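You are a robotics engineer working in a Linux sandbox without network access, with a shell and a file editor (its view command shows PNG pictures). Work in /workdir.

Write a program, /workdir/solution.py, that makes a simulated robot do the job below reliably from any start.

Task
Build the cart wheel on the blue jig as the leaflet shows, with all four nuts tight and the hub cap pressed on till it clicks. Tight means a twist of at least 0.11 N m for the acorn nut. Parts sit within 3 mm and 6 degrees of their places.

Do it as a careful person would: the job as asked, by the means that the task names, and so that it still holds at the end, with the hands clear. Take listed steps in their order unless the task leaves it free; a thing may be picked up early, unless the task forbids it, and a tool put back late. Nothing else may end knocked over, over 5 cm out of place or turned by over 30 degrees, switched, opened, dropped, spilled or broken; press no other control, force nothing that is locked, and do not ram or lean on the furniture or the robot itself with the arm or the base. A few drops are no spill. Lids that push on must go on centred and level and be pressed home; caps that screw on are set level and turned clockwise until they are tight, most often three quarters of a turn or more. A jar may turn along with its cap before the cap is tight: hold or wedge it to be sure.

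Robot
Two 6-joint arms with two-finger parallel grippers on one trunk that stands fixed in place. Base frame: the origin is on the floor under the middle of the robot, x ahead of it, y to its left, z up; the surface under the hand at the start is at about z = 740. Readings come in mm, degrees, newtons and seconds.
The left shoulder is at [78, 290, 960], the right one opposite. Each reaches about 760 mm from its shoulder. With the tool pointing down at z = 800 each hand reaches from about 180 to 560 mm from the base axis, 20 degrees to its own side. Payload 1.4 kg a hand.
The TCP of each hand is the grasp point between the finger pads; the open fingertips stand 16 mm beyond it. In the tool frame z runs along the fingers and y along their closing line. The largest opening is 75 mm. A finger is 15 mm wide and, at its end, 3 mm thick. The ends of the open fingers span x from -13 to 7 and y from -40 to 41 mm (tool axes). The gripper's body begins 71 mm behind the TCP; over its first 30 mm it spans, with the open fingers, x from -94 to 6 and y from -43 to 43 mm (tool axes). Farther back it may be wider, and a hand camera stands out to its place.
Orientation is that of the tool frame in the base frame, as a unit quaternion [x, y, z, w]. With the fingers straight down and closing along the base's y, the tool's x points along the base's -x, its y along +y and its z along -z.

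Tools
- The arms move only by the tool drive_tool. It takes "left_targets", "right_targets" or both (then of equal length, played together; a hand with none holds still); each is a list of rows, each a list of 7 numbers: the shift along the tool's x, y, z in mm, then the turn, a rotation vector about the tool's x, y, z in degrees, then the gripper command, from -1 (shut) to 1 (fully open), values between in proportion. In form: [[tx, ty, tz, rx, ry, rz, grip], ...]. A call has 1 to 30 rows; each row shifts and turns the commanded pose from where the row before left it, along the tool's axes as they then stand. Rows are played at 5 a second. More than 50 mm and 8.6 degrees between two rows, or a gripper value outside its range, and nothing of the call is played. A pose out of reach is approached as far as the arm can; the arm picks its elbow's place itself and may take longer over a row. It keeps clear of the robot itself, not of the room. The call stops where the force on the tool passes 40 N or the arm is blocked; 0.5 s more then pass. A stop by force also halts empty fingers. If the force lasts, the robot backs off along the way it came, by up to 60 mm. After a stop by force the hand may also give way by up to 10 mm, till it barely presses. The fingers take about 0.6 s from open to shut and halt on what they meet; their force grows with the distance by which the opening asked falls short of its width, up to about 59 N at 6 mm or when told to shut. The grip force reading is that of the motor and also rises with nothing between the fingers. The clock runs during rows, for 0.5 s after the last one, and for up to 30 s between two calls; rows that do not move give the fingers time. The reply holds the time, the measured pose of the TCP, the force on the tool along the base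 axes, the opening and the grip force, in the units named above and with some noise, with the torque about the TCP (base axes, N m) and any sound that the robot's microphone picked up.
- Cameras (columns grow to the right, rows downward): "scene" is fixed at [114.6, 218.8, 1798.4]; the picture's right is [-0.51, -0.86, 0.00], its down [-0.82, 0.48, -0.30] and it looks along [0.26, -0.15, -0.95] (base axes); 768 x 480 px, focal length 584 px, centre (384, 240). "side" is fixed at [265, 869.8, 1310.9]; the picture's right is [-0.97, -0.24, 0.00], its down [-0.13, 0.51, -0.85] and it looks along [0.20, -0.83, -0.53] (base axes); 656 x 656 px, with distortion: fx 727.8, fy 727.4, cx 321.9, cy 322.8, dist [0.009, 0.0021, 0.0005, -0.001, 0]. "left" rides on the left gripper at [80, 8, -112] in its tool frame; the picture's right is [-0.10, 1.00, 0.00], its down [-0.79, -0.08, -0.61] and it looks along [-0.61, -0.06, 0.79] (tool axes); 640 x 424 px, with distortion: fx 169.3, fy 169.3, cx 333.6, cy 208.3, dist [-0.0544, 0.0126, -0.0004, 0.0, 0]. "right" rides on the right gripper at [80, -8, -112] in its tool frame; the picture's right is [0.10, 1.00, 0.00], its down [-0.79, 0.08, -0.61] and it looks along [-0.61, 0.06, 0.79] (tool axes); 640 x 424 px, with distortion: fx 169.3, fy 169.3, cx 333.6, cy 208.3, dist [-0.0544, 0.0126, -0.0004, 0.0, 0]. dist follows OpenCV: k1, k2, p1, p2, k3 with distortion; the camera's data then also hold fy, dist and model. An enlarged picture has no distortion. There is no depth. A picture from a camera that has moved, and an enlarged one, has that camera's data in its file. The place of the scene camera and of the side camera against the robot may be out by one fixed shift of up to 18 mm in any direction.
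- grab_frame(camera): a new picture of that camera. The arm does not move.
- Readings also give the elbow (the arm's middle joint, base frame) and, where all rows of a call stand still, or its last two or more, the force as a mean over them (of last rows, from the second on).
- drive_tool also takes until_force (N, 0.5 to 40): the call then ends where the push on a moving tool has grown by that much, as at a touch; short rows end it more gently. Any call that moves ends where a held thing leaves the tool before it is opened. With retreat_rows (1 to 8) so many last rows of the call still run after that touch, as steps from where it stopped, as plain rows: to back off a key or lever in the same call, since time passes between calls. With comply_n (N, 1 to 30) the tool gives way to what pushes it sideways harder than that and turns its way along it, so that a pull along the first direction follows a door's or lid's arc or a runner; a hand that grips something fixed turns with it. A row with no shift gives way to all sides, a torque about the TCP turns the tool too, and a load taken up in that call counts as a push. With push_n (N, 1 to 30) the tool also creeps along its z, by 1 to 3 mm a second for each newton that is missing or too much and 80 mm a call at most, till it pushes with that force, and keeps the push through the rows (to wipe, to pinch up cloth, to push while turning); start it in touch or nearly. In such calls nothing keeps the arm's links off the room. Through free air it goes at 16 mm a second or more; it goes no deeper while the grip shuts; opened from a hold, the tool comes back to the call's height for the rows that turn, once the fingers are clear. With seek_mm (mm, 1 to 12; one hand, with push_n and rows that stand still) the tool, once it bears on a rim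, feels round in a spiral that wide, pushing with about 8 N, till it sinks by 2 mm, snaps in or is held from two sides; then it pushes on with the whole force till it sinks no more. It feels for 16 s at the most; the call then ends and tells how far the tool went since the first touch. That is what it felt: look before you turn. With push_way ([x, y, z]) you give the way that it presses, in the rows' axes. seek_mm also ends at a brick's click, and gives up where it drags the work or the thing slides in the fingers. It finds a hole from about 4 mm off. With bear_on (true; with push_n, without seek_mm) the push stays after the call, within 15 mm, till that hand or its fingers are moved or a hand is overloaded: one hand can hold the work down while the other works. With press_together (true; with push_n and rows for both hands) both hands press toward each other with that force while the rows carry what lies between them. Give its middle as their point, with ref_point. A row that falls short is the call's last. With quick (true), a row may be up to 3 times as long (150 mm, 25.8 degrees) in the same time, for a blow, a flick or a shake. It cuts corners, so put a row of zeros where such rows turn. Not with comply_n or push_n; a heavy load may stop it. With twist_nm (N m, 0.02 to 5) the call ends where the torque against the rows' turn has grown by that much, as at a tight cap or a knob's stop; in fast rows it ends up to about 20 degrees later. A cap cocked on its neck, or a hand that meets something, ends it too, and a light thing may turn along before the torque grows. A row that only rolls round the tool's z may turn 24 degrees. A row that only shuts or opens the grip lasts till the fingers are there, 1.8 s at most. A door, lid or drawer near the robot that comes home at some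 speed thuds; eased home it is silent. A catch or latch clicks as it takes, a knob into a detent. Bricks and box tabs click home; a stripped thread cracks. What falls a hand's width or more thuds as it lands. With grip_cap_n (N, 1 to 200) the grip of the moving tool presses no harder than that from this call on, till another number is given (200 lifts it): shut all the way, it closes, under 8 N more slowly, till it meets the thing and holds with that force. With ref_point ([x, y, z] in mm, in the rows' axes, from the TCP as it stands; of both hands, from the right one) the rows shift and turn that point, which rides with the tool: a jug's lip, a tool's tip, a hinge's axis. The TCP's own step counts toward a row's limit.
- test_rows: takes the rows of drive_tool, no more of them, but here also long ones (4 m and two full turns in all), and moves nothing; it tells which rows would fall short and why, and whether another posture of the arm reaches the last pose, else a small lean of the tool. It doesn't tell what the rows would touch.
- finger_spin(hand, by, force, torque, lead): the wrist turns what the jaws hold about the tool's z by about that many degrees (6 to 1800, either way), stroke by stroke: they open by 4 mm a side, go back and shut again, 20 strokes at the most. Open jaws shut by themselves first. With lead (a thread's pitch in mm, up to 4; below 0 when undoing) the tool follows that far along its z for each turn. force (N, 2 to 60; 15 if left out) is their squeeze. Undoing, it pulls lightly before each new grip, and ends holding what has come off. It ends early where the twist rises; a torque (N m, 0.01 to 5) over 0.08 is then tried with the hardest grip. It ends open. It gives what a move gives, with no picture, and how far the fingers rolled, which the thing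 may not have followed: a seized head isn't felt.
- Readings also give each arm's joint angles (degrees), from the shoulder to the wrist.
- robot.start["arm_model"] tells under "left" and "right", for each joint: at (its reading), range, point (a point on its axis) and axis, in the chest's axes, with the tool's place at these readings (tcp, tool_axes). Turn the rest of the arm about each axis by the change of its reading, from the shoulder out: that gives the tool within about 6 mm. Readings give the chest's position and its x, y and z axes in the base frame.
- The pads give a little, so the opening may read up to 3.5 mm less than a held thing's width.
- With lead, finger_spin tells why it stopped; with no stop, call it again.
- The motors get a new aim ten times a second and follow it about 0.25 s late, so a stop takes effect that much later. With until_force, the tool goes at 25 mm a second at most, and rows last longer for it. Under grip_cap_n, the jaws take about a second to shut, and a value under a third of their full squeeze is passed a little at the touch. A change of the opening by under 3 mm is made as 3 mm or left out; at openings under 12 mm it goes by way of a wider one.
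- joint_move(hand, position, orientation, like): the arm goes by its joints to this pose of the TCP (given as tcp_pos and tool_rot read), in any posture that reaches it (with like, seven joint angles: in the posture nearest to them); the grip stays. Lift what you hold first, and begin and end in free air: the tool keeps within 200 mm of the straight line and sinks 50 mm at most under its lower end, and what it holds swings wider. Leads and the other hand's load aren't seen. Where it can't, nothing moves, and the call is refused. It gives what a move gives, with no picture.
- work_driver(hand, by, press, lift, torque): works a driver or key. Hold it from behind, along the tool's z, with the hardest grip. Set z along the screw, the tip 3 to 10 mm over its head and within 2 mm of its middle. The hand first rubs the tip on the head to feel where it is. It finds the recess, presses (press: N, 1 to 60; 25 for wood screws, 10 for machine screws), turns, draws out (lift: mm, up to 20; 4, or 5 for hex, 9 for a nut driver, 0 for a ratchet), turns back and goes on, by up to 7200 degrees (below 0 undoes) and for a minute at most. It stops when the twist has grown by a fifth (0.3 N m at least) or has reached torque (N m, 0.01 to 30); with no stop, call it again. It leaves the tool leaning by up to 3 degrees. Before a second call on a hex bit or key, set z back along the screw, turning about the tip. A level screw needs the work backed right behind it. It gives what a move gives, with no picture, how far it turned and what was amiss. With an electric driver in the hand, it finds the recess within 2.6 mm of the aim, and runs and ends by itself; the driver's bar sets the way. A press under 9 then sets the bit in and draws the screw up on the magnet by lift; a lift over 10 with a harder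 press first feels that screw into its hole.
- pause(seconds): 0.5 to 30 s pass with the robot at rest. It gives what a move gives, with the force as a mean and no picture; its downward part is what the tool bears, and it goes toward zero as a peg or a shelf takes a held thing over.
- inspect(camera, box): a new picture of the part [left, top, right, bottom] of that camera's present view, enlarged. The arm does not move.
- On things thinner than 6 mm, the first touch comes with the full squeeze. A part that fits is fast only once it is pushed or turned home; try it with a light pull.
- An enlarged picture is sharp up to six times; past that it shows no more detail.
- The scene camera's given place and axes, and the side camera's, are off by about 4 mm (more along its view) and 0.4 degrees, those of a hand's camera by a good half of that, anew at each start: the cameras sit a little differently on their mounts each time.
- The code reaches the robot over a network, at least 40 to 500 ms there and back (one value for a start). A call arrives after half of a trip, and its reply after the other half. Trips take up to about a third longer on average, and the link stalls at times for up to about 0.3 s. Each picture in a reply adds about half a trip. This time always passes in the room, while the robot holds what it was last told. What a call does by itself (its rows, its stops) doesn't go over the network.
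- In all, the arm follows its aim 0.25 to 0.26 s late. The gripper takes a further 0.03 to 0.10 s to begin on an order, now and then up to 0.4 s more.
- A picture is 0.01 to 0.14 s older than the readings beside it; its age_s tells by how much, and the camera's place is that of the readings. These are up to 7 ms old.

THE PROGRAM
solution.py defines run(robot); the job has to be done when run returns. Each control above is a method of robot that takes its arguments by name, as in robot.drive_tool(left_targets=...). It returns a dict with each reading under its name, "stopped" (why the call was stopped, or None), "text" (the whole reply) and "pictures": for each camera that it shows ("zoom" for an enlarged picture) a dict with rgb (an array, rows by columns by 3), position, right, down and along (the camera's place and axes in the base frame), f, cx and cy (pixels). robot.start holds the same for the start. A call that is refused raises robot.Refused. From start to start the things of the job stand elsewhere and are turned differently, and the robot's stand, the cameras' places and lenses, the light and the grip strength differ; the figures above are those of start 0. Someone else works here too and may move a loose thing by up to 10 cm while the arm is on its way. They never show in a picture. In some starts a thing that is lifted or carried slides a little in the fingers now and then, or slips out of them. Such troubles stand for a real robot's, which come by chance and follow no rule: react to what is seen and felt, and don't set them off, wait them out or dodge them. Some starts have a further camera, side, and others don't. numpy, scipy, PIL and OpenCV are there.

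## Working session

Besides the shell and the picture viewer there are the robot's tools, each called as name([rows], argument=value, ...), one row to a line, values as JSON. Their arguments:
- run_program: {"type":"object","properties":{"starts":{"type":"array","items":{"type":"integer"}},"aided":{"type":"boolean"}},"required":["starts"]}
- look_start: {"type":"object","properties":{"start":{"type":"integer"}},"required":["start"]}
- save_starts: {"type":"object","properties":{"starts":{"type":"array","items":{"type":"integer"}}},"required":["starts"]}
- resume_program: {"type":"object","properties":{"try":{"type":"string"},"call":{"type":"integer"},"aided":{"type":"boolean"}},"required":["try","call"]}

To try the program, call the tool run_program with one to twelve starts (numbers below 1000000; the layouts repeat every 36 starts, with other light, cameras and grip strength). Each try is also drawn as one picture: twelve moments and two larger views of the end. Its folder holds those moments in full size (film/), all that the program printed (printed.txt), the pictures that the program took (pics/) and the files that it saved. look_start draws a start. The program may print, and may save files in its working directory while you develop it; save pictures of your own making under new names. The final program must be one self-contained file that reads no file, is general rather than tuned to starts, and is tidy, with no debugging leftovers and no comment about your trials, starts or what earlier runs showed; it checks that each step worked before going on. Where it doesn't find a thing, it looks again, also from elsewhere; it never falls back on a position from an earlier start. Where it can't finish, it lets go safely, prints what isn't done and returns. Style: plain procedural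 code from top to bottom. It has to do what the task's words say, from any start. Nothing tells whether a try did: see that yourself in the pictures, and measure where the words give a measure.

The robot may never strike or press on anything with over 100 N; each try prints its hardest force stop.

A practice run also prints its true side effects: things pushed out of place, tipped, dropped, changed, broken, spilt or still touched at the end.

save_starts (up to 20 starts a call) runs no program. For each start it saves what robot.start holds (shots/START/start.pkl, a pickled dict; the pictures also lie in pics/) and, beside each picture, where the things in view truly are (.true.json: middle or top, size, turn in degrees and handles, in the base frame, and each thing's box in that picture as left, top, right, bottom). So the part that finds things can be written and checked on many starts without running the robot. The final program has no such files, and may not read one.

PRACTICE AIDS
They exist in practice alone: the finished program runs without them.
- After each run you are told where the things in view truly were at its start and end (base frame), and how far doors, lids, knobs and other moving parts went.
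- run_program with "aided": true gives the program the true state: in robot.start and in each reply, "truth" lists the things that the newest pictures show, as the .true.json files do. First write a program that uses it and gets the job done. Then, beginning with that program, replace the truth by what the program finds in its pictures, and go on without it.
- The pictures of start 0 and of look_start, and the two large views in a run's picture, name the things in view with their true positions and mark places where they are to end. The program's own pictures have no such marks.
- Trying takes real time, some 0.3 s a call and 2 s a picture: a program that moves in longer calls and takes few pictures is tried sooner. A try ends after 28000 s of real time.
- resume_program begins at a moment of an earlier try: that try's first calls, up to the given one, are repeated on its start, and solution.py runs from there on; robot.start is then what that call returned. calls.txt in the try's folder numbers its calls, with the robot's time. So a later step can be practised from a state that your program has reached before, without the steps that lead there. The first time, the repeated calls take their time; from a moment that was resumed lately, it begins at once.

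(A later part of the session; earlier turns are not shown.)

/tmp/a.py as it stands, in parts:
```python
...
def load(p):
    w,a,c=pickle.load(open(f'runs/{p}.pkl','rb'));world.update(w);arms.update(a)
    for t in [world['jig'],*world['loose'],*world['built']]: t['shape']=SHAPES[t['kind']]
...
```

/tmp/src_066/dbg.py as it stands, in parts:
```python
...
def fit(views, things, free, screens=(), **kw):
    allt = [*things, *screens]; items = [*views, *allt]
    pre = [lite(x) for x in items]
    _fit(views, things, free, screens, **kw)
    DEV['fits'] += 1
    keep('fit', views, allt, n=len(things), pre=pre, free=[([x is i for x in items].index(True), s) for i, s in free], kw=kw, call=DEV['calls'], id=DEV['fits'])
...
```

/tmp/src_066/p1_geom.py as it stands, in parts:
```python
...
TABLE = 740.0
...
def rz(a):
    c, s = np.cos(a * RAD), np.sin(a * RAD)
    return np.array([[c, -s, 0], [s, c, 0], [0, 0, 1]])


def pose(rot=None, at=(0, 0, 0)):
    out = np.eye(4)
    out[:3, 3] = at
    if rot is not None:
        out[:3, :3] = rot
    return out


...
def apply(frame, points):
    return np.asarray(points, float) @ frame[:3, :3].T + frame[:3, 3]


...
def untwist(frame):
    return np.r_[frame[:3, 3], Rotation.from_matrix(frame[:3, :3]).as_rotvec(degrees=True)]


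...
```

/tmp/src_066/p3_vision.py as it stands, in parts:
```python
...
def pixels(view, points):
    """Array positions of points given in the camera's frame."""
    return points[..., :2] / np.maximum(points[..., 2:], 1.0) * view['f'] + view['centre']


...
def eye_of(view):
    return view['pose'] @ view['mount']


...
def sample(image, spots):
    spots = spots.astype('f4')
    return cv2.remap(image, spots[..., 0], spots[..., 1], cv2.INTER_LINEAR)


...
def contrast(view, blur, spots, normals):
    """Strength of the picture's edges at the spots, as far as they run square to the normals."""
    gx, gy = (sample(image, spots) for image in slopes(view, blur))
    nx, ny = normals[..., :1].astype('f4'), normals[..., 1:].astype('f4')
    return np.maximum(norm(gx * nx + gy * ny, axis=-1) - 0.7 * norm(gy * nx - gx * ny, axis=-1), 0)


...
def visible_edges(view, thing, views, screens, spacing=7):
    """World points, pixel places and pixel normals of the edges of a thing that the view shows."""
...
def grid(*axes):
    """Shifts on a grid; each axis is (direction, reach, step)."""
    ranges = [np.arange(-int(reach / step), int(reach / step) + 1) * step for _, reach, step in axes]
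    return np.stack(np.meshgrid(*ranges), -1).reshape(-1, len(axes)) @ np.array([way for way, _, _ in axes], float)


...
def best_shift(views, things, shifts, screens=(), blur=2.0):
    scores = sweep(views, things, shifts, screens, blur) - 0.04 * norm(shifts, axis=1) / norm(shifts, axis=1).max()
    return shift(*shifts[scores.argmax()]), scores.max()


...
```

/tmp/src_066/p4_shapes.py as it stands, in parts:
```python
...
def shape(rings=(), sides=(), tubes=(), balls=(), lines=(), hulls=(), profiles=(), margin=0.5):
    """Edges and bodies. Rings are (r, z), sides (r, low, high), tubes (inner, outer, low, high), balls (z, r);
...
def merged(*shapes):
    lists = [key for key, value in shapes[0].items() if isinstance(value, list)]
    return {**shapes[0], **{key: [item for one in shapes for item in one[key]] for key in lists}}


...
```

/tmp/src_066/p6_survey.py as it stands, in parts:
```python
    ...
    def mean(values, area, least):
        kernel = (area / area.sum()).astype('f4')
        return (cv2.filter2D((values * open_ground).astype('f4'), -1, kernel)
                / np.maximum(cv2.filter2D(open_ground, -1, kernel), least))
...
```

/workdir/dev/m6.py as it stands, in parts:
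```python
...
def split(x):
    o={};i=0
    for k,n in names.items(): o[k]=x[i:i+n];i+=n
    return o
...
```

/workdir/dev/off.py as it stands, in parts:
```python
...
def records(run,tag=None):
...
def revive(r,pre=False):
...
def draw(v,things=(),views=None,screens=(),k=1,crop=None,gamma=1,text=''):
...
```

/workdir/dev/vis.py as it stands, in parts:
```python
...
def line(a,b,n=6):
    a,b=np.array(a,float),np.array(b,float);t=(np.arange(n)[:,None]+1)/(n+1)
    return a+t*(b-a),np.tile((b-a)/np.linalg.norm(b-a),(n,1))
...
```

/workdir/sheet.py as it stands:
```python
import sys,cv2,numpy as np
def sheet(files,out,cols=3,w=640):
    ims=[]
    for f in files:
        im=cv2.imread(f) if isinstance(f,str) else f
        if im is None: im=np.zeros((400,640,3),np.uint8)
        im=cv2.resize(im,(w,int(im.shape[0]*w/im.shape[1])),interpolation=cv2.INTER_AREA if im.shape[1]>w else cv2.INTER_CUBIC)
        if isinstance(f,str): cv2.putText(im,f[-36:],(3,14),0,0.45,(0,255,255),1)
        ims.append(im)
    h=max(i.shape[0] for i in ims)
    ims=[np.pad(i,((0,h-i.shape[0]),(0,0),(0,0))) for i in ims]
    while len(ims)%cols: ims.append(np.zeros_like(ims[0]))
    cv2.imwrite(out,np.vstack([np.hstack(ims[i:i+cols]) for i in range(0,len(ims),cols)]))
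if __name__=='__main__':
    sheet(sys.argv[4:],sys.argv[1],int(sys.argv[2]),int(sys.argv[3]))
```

View /workdir/v/a.png

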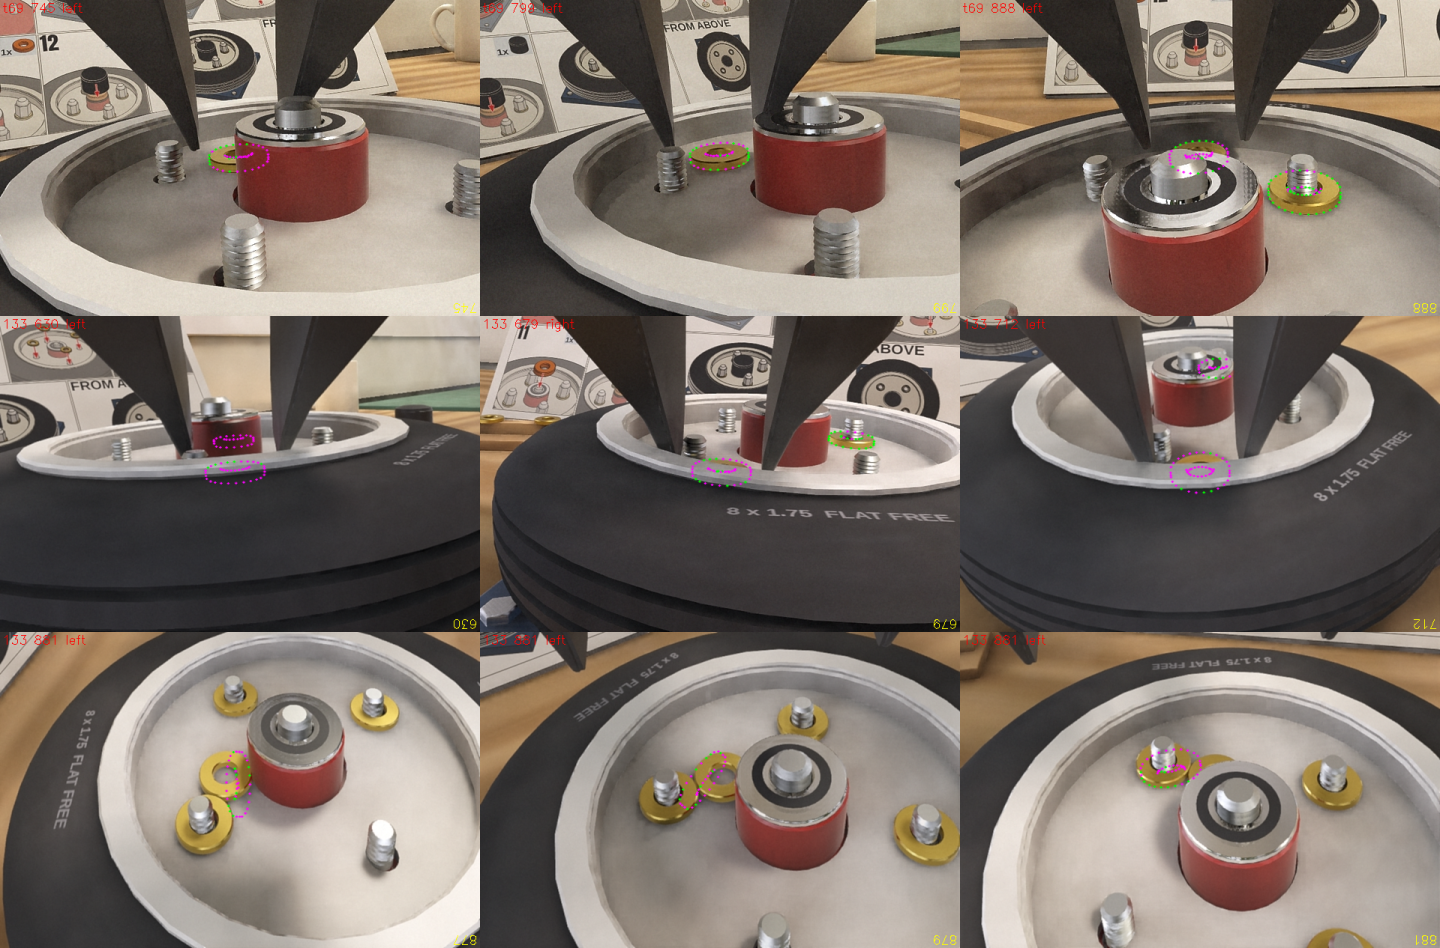

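```bash
cd /workdir; cat > dev/raildim.py <<'E'
exec(open('dev/off.py').read())
def block(w,lo,hi,L=80):
    pts=np.array(list(itertools.product((-w,w),(-L,L),(lo,hi))),float)
    return shape(lines=[(np.array([x,-L,z]),np.array([x,L,z])) for x in (-w,w) for z in (lo,hi)],hulls=[pts])
def mk(d): return merged(block(d[0],0,d[1]),block(d[2],d[1],d[3]))
ims=[]
for a in sys.argv[1:]:
    run,c=a.split(':');c=int(c)
    w,_,_=pickle.load(open(f'runs/{run}/state_s.pkl','rb'))
    row=np.array([t['pose'][:3,3] for t in w['loose'] if t['kind']=='washer']); R=pose(w['rail'][:3,:3],(*row.mean(0)[:2],TABLE))
    V,T=revive([r for r in records(run,'fit') if r['call']==c][-1])
    d=np.array([18,8,4,17.]); t={'kind':'rail','shape':mk(d),'pose':R,'holder':None}
    tr=[]
    for yaw in range(-6,7,2):
        t['pose']=R@pose(rz(yaw)); s,sc=best_shift(V,[t],grid((R[:3,0],14,.7),((0,0,1),6,1))); tr.append((sc,yaw,s@t['pose']))
    t['pose']=max(tr,key=lambda x:x[0])[2]; print([(round(x[0],2),x[1]) for x in tr])
    for it in range(3):
        fit(V,[t],[(t,[2,0,2,.3,.3,3])],reaches=(5,3,2))
        for k in range(4):
            sc=[]
            for e in np.arange(-3,3.1,.2):
                dd=d.copy();dd[k]+=e;t['shape']=mk(dd);sc.append((sum(np.minimum(contrast(v,1.5,s[None],n[None]),12).sum() for v in V for p,s,n in [visible_edges(v,t,V,[])]),e))
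            d[k]+=max(sc)[1]; t['shape']=mk(d)
    print(a,d,t['match'],t['count'],untwist(inv(R)@t['pose']),apply(inv(t['pose']),T[0]['pose'][:3,3]))
    ims+=[draw(v,[t],V)[::-1,::-1].copy() for v in V]
sheet(ims,'v/a.png',3,480)
E
python dev/raildim.py 066_start131:1809 066_start131:765 066_start132:1173
```

```text
[(np.float64(0.18), -6), (np.float64(0.21), -4), (np.float64(0.22), -2), (np.float64(0.23), 0), (np.float64(0.24), 2), (np.float64(0.27), 4), (np.float64(0.27), 6)]
066_start131:1809 [18.   7.4  4.  16.8] 0.10767455399036407 395 [4.25 0.   3.27 0.02 0.06 3.93] [10.64 25.2   2.8 ]
[(np.float64(0.31), -6), (np.float64(0.32), -4), (np.float64(0.33), -2), (np.float64(0.34), 0), (np.float64(0.35), 2), (np.float64(0.35), 4), (np.float64(0.37), 6)]
066_start131:765 [16.2 11.2  4.4 16.8] 0.11436788737773895 381 [-2.82 -0.07 -1.57 -0.06 -0.02  5.4 ] [ -7.37 -18.98  -0.7 ]
[(np.float64(0.28), -6), (np.float64(0.3), -4), (np.float64(0.31), -2), (np.float64(0.3), 0), (np.float64(0.32), 2), (np.float64(0.34), 4), (np.float64(0.35), 6)]Traceback (most recent call last):
  File "/workdir/dev/raildim.py", line 22, in <module>
    dd=d.copy();dd[k]+=e;t['shape']=mk(dd);sc.append((sum(np.minimum(contrast(v,1.5,s[None],n[None]),12).sum() for v in V for p,s,n in [visible_edges(v,t,V,[])]),e))
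                                    ~~^^^^
  File "/workdir/dev/raildim.py", line 5, in mk
    def mk(d): return merged(block(d[0],0,d[1]),block(d[2],d[1],d[3]))
                                                ~~~~~^^^^^^^^^^^^^^^^
  File "/workdir/dev/raildim.py", line 4, in block
    return shape(lines=[(np.array([x,-L,z]),np.array([x,L,z])) for x in (-w,w) for z in (lo,hi)],hulls=[pts])
  File "src/p4_shapes.py", line 10, in shape
    'lines': list(lines), 'hulls': [ConvexHull(corners).equations for corners in hulls],
                                    ~~~~~~~~~~^^^^^^^^^
  File "scipy/spatial/_qhull.pyx", line 2492, in scipy.spatial._qhull.ConvexHull.__init__
  File "scipy/spatial/_qhull.pyx", line 356, in scipy.spatial._qhull._Qhull.__init__
scipy.spatial._qhull.QhullError: QH6154 Qhull precision error: Initial simplex is flat (facet 3 is coplanar with the interior point)

While executing:  | qhull i Qt
Options selected for Qhull 2020.2.r 2020/08/31:
  run-id 375557803  incidence  Qtriangulate  _pre-merge  _zero-centrum
  _max-width 1.6e+02  Error-roundoff 8.1e-14  _one-merge 5.7e-13
  _near-inside 2.8e-12  Visible-distance 1.6e-13  U-max-coplanar 1.6e-13
  Width-outside 3.2e-13  _wide-facet 9.7e-13  _maxoutside 6.5e-13

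The input to qhull appears to be less than 3 dimensional, or a
computation has overflowed.

Qhull could not construct a clearly convex simplex from points:
- p1(v4): -1.8e-15   -80    14
- p2(v3): -1.8e-15    80   6.2
- p4(v2): 1.8e-15   -80   6.2
- p0(v1): -1.8e-15   -80   6.2

The center point is coplanar with a facet, or a vertex is coplanar
with a neighboring facet.  The maximum round off error for
computing distances is 8.1e-14.  The center point, facets and distances
to the center point are as follows:

center point -8.882e-16      -40     8.15

facet p2 p4 p0 distance= -1.9
facet p1 p4 p0 distance=  -40
facet p1 p2 p0 distance= -8.9e-16
facet p1 p2 p4 distance= -8.9e-16

These points either have a maximum or minimum x-coordinate, or
they maximize the determinant for k coordinates.  Trial points
are first selected from points that maximize a coordinate.

The min and max coordinates for each dimension are:
  0:  -1.776e-15  1.776e-15  difference= 3.553e-15
  1:       -80        80  difference=  160
  2:       6.2        14  difference=  7.8

If the input should be full dimensional, you have several options that
may determine an initial simplex:
  - use 'QJ'  to joggle the input and make it full dimensional
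  - use 'QbB' to scale the points to the unit cube
  - use 'QR0' to randomly rotate the input for different maximum points
  - use 'Qs'  to search all points for the initial simplex
  - use 'En'  to specify a maximum roundoff error less than 8.1e-14.
  - trace execution with 'T3' to see the determinant for each point.

If the input is lower dimensional:
  - use 'QJ' to joggle the input and make it full dimensional
  - use 'Qbk:0Bk:0' to delete coordinate k from the input.  You should
    pick the coordinate with the least range.  The hull will have the
    correct topology.
  - determine the flat containing the points, rotate the points
    into a coordinate plane, and delete the other coordinates.
  - add one or more points to make the input full dimensional.
```

View /workdir/v/a.png

```text
The path /workdir/v/a.png does not exist. Please provide a valid path.
```

```bash
cd /workdir; cat > dev/railwarp.py <<'E'
exec(open('dev/off.py').read())
ims=[]
for a in sys.argv[1:]:
    run,c=a.split(':');c=int(c)
    w,_,_=pickle.load(open(f'runs/{run}/state_s.pkl','rb'))
    row=np.array([t['pose'][:3,3] for t in w['loose'] if t['kind']=='washer']); R=pose(w['rail'][:3,:3],(*row.mean(0)[:2],TABLE))
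    V,T=revive([r for r in records(run,'fit') if r['call']==c][-1]); print(apply(inv(R),row), apply(inv(R),T[0]['pose'][:3,3]))
    for v in V:
        xs,ys=np.meshgrid(np.arange(40,-40,-.25),np.arange(120,-120,-.25),indexing='ij')
        P=apply(R,np.stack([xs,ys,0*xs+17],-1)); im=sample(v['rgb'],pixels(v,apply(inv(eye_of(v)),P)))[...,::-1].copy()
        for x in range(0,320,40): cv2.line(im,(0,x),(25,x),(0,0,255),1); cv2.line(im,(470,x),(490,x),(0,0,255),1); cv2.line(im,(935,x),(960,x),(0,0,255),1)
        print(apply(inv(R),eye_of(v)[:3,3])); ims.append(im)
sheet(ims,'v/a.png',3,620)
E
python dev/railwarp.py 066_start131:1809 066_start131:765 066_start132:1173 066_start132:651
```

```text
[[ -2.38 -19.35  17.  ]
 [ -0.09  20.9   17.  ]
 [  2.56  62.62  17.  ]
 [ -0.09 -64.17  17.  ]] [13.14 25.87  6.07]
[-63.75 138.25 173.44]
[-121.87   64.73  179.42]
[-115.11  -37.97  180.  ]
[[ -2.38 -19.35  17.  ]
 [ -0.09  20.9   17.  ]
 [  2.56  62.62  17.  ]
 [ -0.09 -64.17  17.  ]] [ -8.38 -19.66  -2.25]
[-72.88  99.41 168.82]
[-134.79   33.27  191.45]
[-141.6   -67.19  169.02]
[[ -0.15  62.38  17.  ]
 [ -0.25  20.81  17.  ]
 [  0.55 -20.94  17.  ]
 [ -0.15 -62.25  17.  ]] [ 14.28 -55.81   6.09]
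[-67.79  47.1  170.24]
[-116.54  -31.82  188.06]
[-106.04 -130.89  168.83]
[[ -0.15  62.38  17.  ]
 [ -0.25  20.81  17.  ]
 [  0.55 -20.94  17.  ]
 [ -0.15 -62.25  17.  ]] [12.78 18.18 11.6 ]
[-81.49 111.16 174.56]
[-119.79   32.44  195.63]
[-96.76 -63.86 175.48]
```

View /workdir/v/a.png

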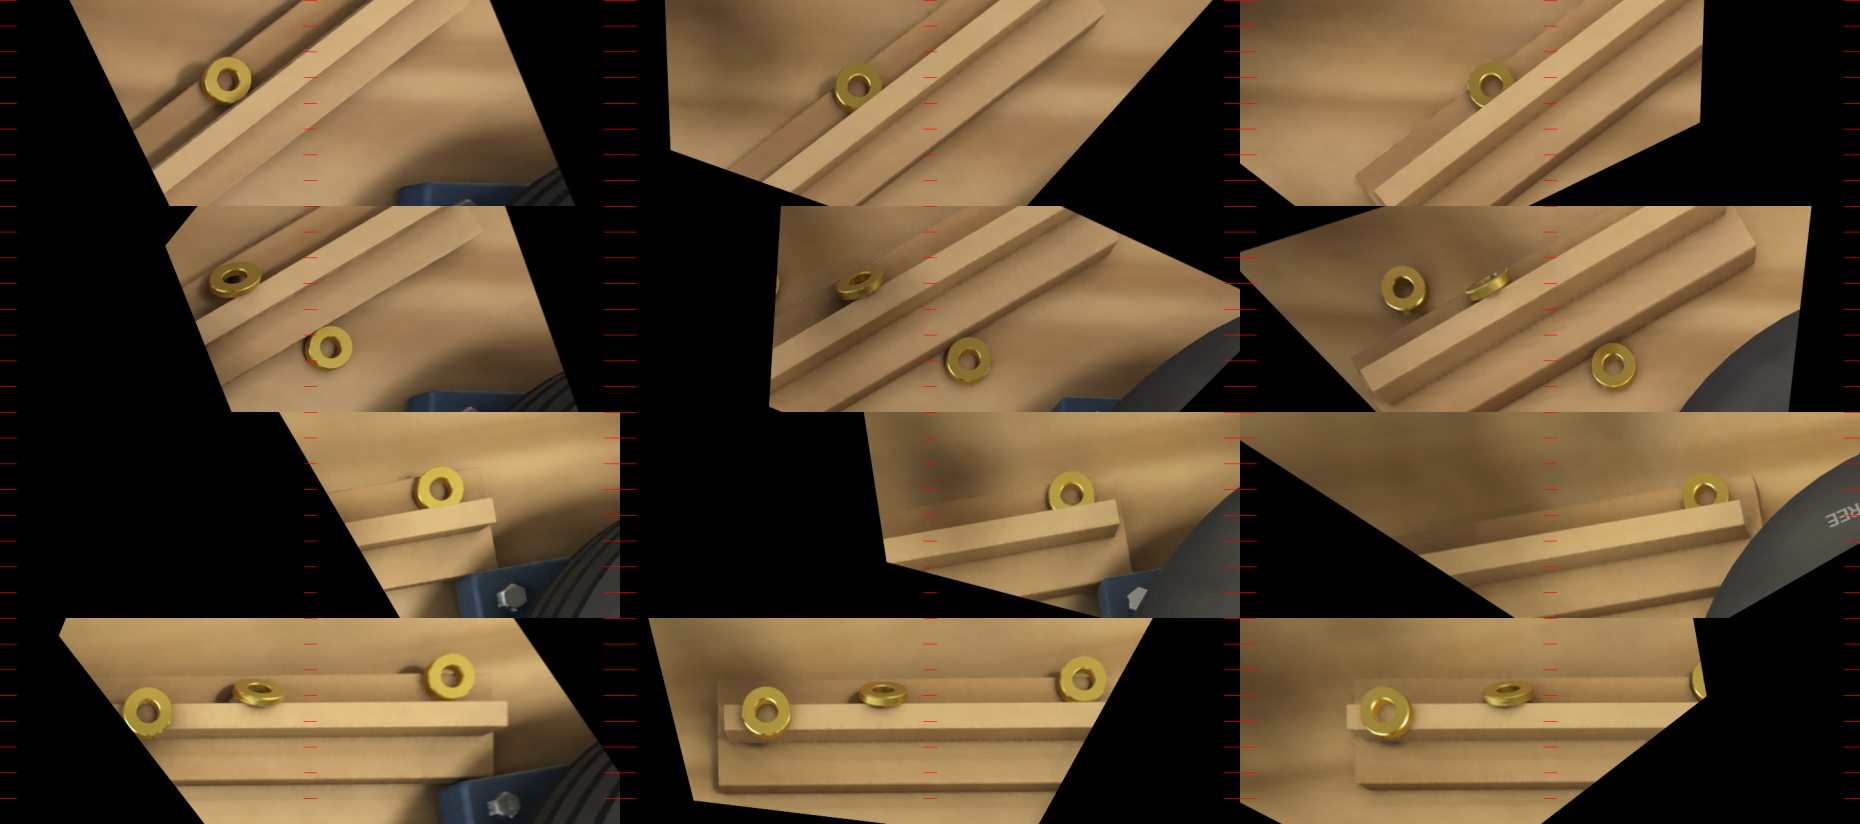

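```bash
cd /workdir; sed -i 's/range(-6,7,2)/np.arange(-45,46,1.5)/; s/grid((R\[:3,0\],14,.7),((0,0,1),6,1))/grid((t["pose"][:3,0],25,.7),((0,0,1),6,1.5))/; s/; print(\[(round(x\[0\],2),x\[1\]) for x in tr\])//; s/np.arange(-3,3.1,.2)/np.arange(-1.6,1.7,.2)/; s/\[18,8,4,17.\]/[18,8,4.5,17.]/; s/L=80/L=76/' dev/raildim.py; python dev/raildim.py 066_start131:1809 066_start131:765 066_start132:1173 066_start132:651
```

```text
066_start131:1809 [17.   7.8  4.9 17.2] 0.47861674427986145 402 [ 9.19  7.06 -2.52  0.56 -0.17 37.74] [14.69 12.53  8.4 ]
066_start131:765 [17.6  7.8  4.9 18.4] 0.34770467877388 381 [11.76  6.78 -3.4   0.35  0.18 30.49] [-30.77 -12.56   1.19]
066_start132:1173 [17.6  8.4  5.1 16.8] 0.5781015157699585 244 [-8.89 -1.64 -3.22  0.    0.17  9.93] [ 13.46 -57.36   9.37]
066_start132:651 [18.   7.6  4.7 16.6] 0.49253714084625244 376 [ 2.41  0.    0.07  0.08 -0.26  0.55] [10.6  18.1  11.45]
```

View /workdir/v/a.png

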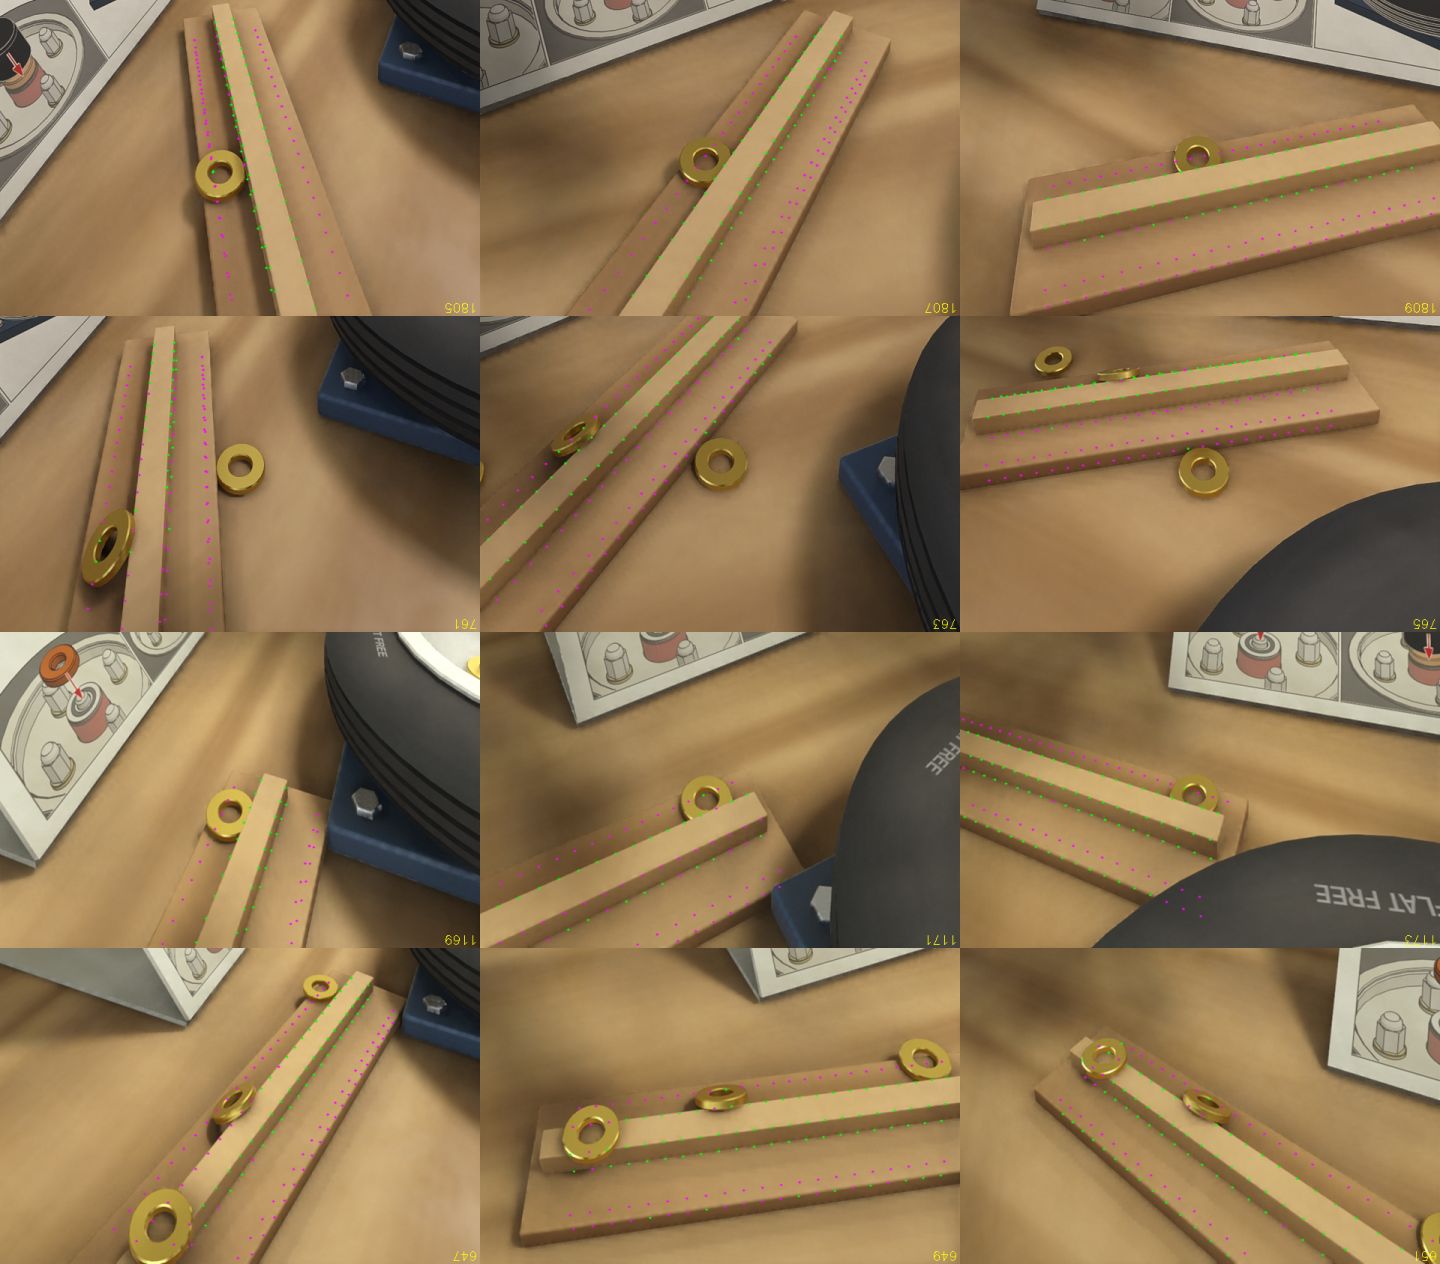

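```bash
cd /workdir; sed -i 's/\[18,8,4.5,17.\]/[22,8,5,17.]/' dev/raildim.py; python dev/raildim.py 066_start131:1809 066_start131:765 066_start132:1173 066_start132:651; sed -n 1,170p src/p5_setup.py | grep -n -A22 "^def align\|^def travel\|^def within_reach" | head -90
```

```text
066_start131:1809 [21.8  7.8  5.  17. ] 0.8573296070098877 397 [ 9.14  7.01 -2.36  0.44  0.12 37.72] [14.71 12.54  8.32]
066_start131:765 [21.8  7.2  5.  16.8] 0.7630318999290466 378 [12.06  6.95 -1.66  0.26  0.43 30.46] [-31.1  -12.59  -0.7 ]
066_start132:1173 [21.6  8.   4.8 17.2] 0.712554395198822 238 [-9.14 -1.69 -2.77  0.03 -0.15  9.88] [ 13.82 -57.34   8.85]
066_start132:651 [21.6  7.6  4.8 16.4] 0.7416496276855469 373 [ 3.44 -0.01 -1.74  0.06  0.34  0.51] [ 9.43 18.12 13.38]
23:def within_reach(hand, point, yaw, tilt):
24-    """A hand pose at the point, leaning by tilt or as much more as it takes to get there."""
25-    poses = [pose(pointing(yaw, t), point) for t in np.arange(tilt, 56, 3)]
26-    return next((p for p in poses if joint_room(hand, p) > 4), poses[-1])
27-
28-
29-def raised(hand, target):
30-    """The target, raised until the hand and what it holds pass over all that stands on the table."""
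31-    held = arms[hand]['held']
32-    lowest = apply(target, hand_points(hand, 0))[:, 2].min()
33-    if held:
34-        lowest = min(lowest, (target @ held['pose'])[2, 3])
35-    return shift(z=max(TABLE + 105 - lowest, 0)) @ target
36-
37-
38:def travel(hand, target, opening=None):
39-    """Up, over and down to the target; the other hand makes room first."""
40-    gap = hand_pose(OTHER[hand])[:3, 3] - target[:3, 3]
41-    if -gap[1] * SIDE[hand] < 165 and norm(gap[:2]) < 330:
42-        park(OTHER[hand])
43-    arms[hand]['patch'] = np.eye(4)
44-    stops = [hand_pose(hand)]
45-    for stop in (raised(hand, stops[0]), raised(hand, target), target):
46-        if norm(untwist(inv(stops[-1]) @ stop)) > 4:
47-            stops.append(stop)
48-    move(hand, *(stops[1:] or [target]), opening=opening)
49-
50-
51-def park(hand):
52-    travel(hand, pose(pointing(0, 8), (330, 380 * SIDE[hand], TABLE + 190)))
53-
54-
55-def blue_patch(view):
56-    """The outline of the largest blue area."""
57-    tone = tones(cv2.GaussianBlur(view['rgb'], (0, 0), 1.2)) - wood_tone(view)
58-    mask = cv2.morphologyEx((tone[..., 2] - tone[..., 1] > 0.66).astype('u1'), cv2.MORPH_OPEN, np.ones((3, 3)))
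59-    contours = cv2.findContours(mask, cv2.RETR_EXTERNAL, cv2.CHAIN_APPROX_SIMPLE)[0]
60-    hulls = [cv2.convexHull(contour) for contour in contours]
--
122:def align(view, things, point, reach, screens=()):
123-    """Shifts the view's pose square to its ray, so that the things' edges roughly meet the picture's."""
124-    step = max(2.5 * apply(inv(eye_of(view)), point)[2] / view['f'], reach / 14)
125-    step_by, _ = best_shift([view], things, across_grid(view, point, reach, step), screens, 2.5)
126-    view['pose'] = inv(step_by) @ view['pose']
127-
128-
129-def calibrate(hand):
130-    """Measures the hand's true pose against the jig in a round of postures."""
131-    jig, s, arm = world['jig'], SIDE[hand], arms[hand]
132-    postures = [(-130, 70, 200, 0, 18), (-90, 40, 140, -35, 28), (-50, 20, 130, 30, 35), (-170, -20, 130, 25, 15),
133-                (-190, 110, 120, -20, 10), (-130, 230, 160, -40, 15), (-70, 330, 170, -35, 20),
134-                (0, 220, 140, -15, 35), (-70, 60, 125, 5, 25)]
135-    for x, y, z, yaw, tilt in postures:
136-        spot = jig['pose'][:3, 3] + [x, y * s, z]
137-        travel(hand, within_reach(hand, spot, heading(hand, spot) + yaw * s, tilt))
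138-        view = look(hand, apply(jig['pose'], (0, 0, 20)), 420 if len(arm['sightings']) < 2 else 300)
139-        if view is None:
140-            continue
141-        guess = view['pose']
142-        for by_colour in ((True,) if len(arm['sightings']) < 2 else (False, True)):
143-            view['pose'] = guess
144-            hull = blue_patch(view) if by_colour else None
```

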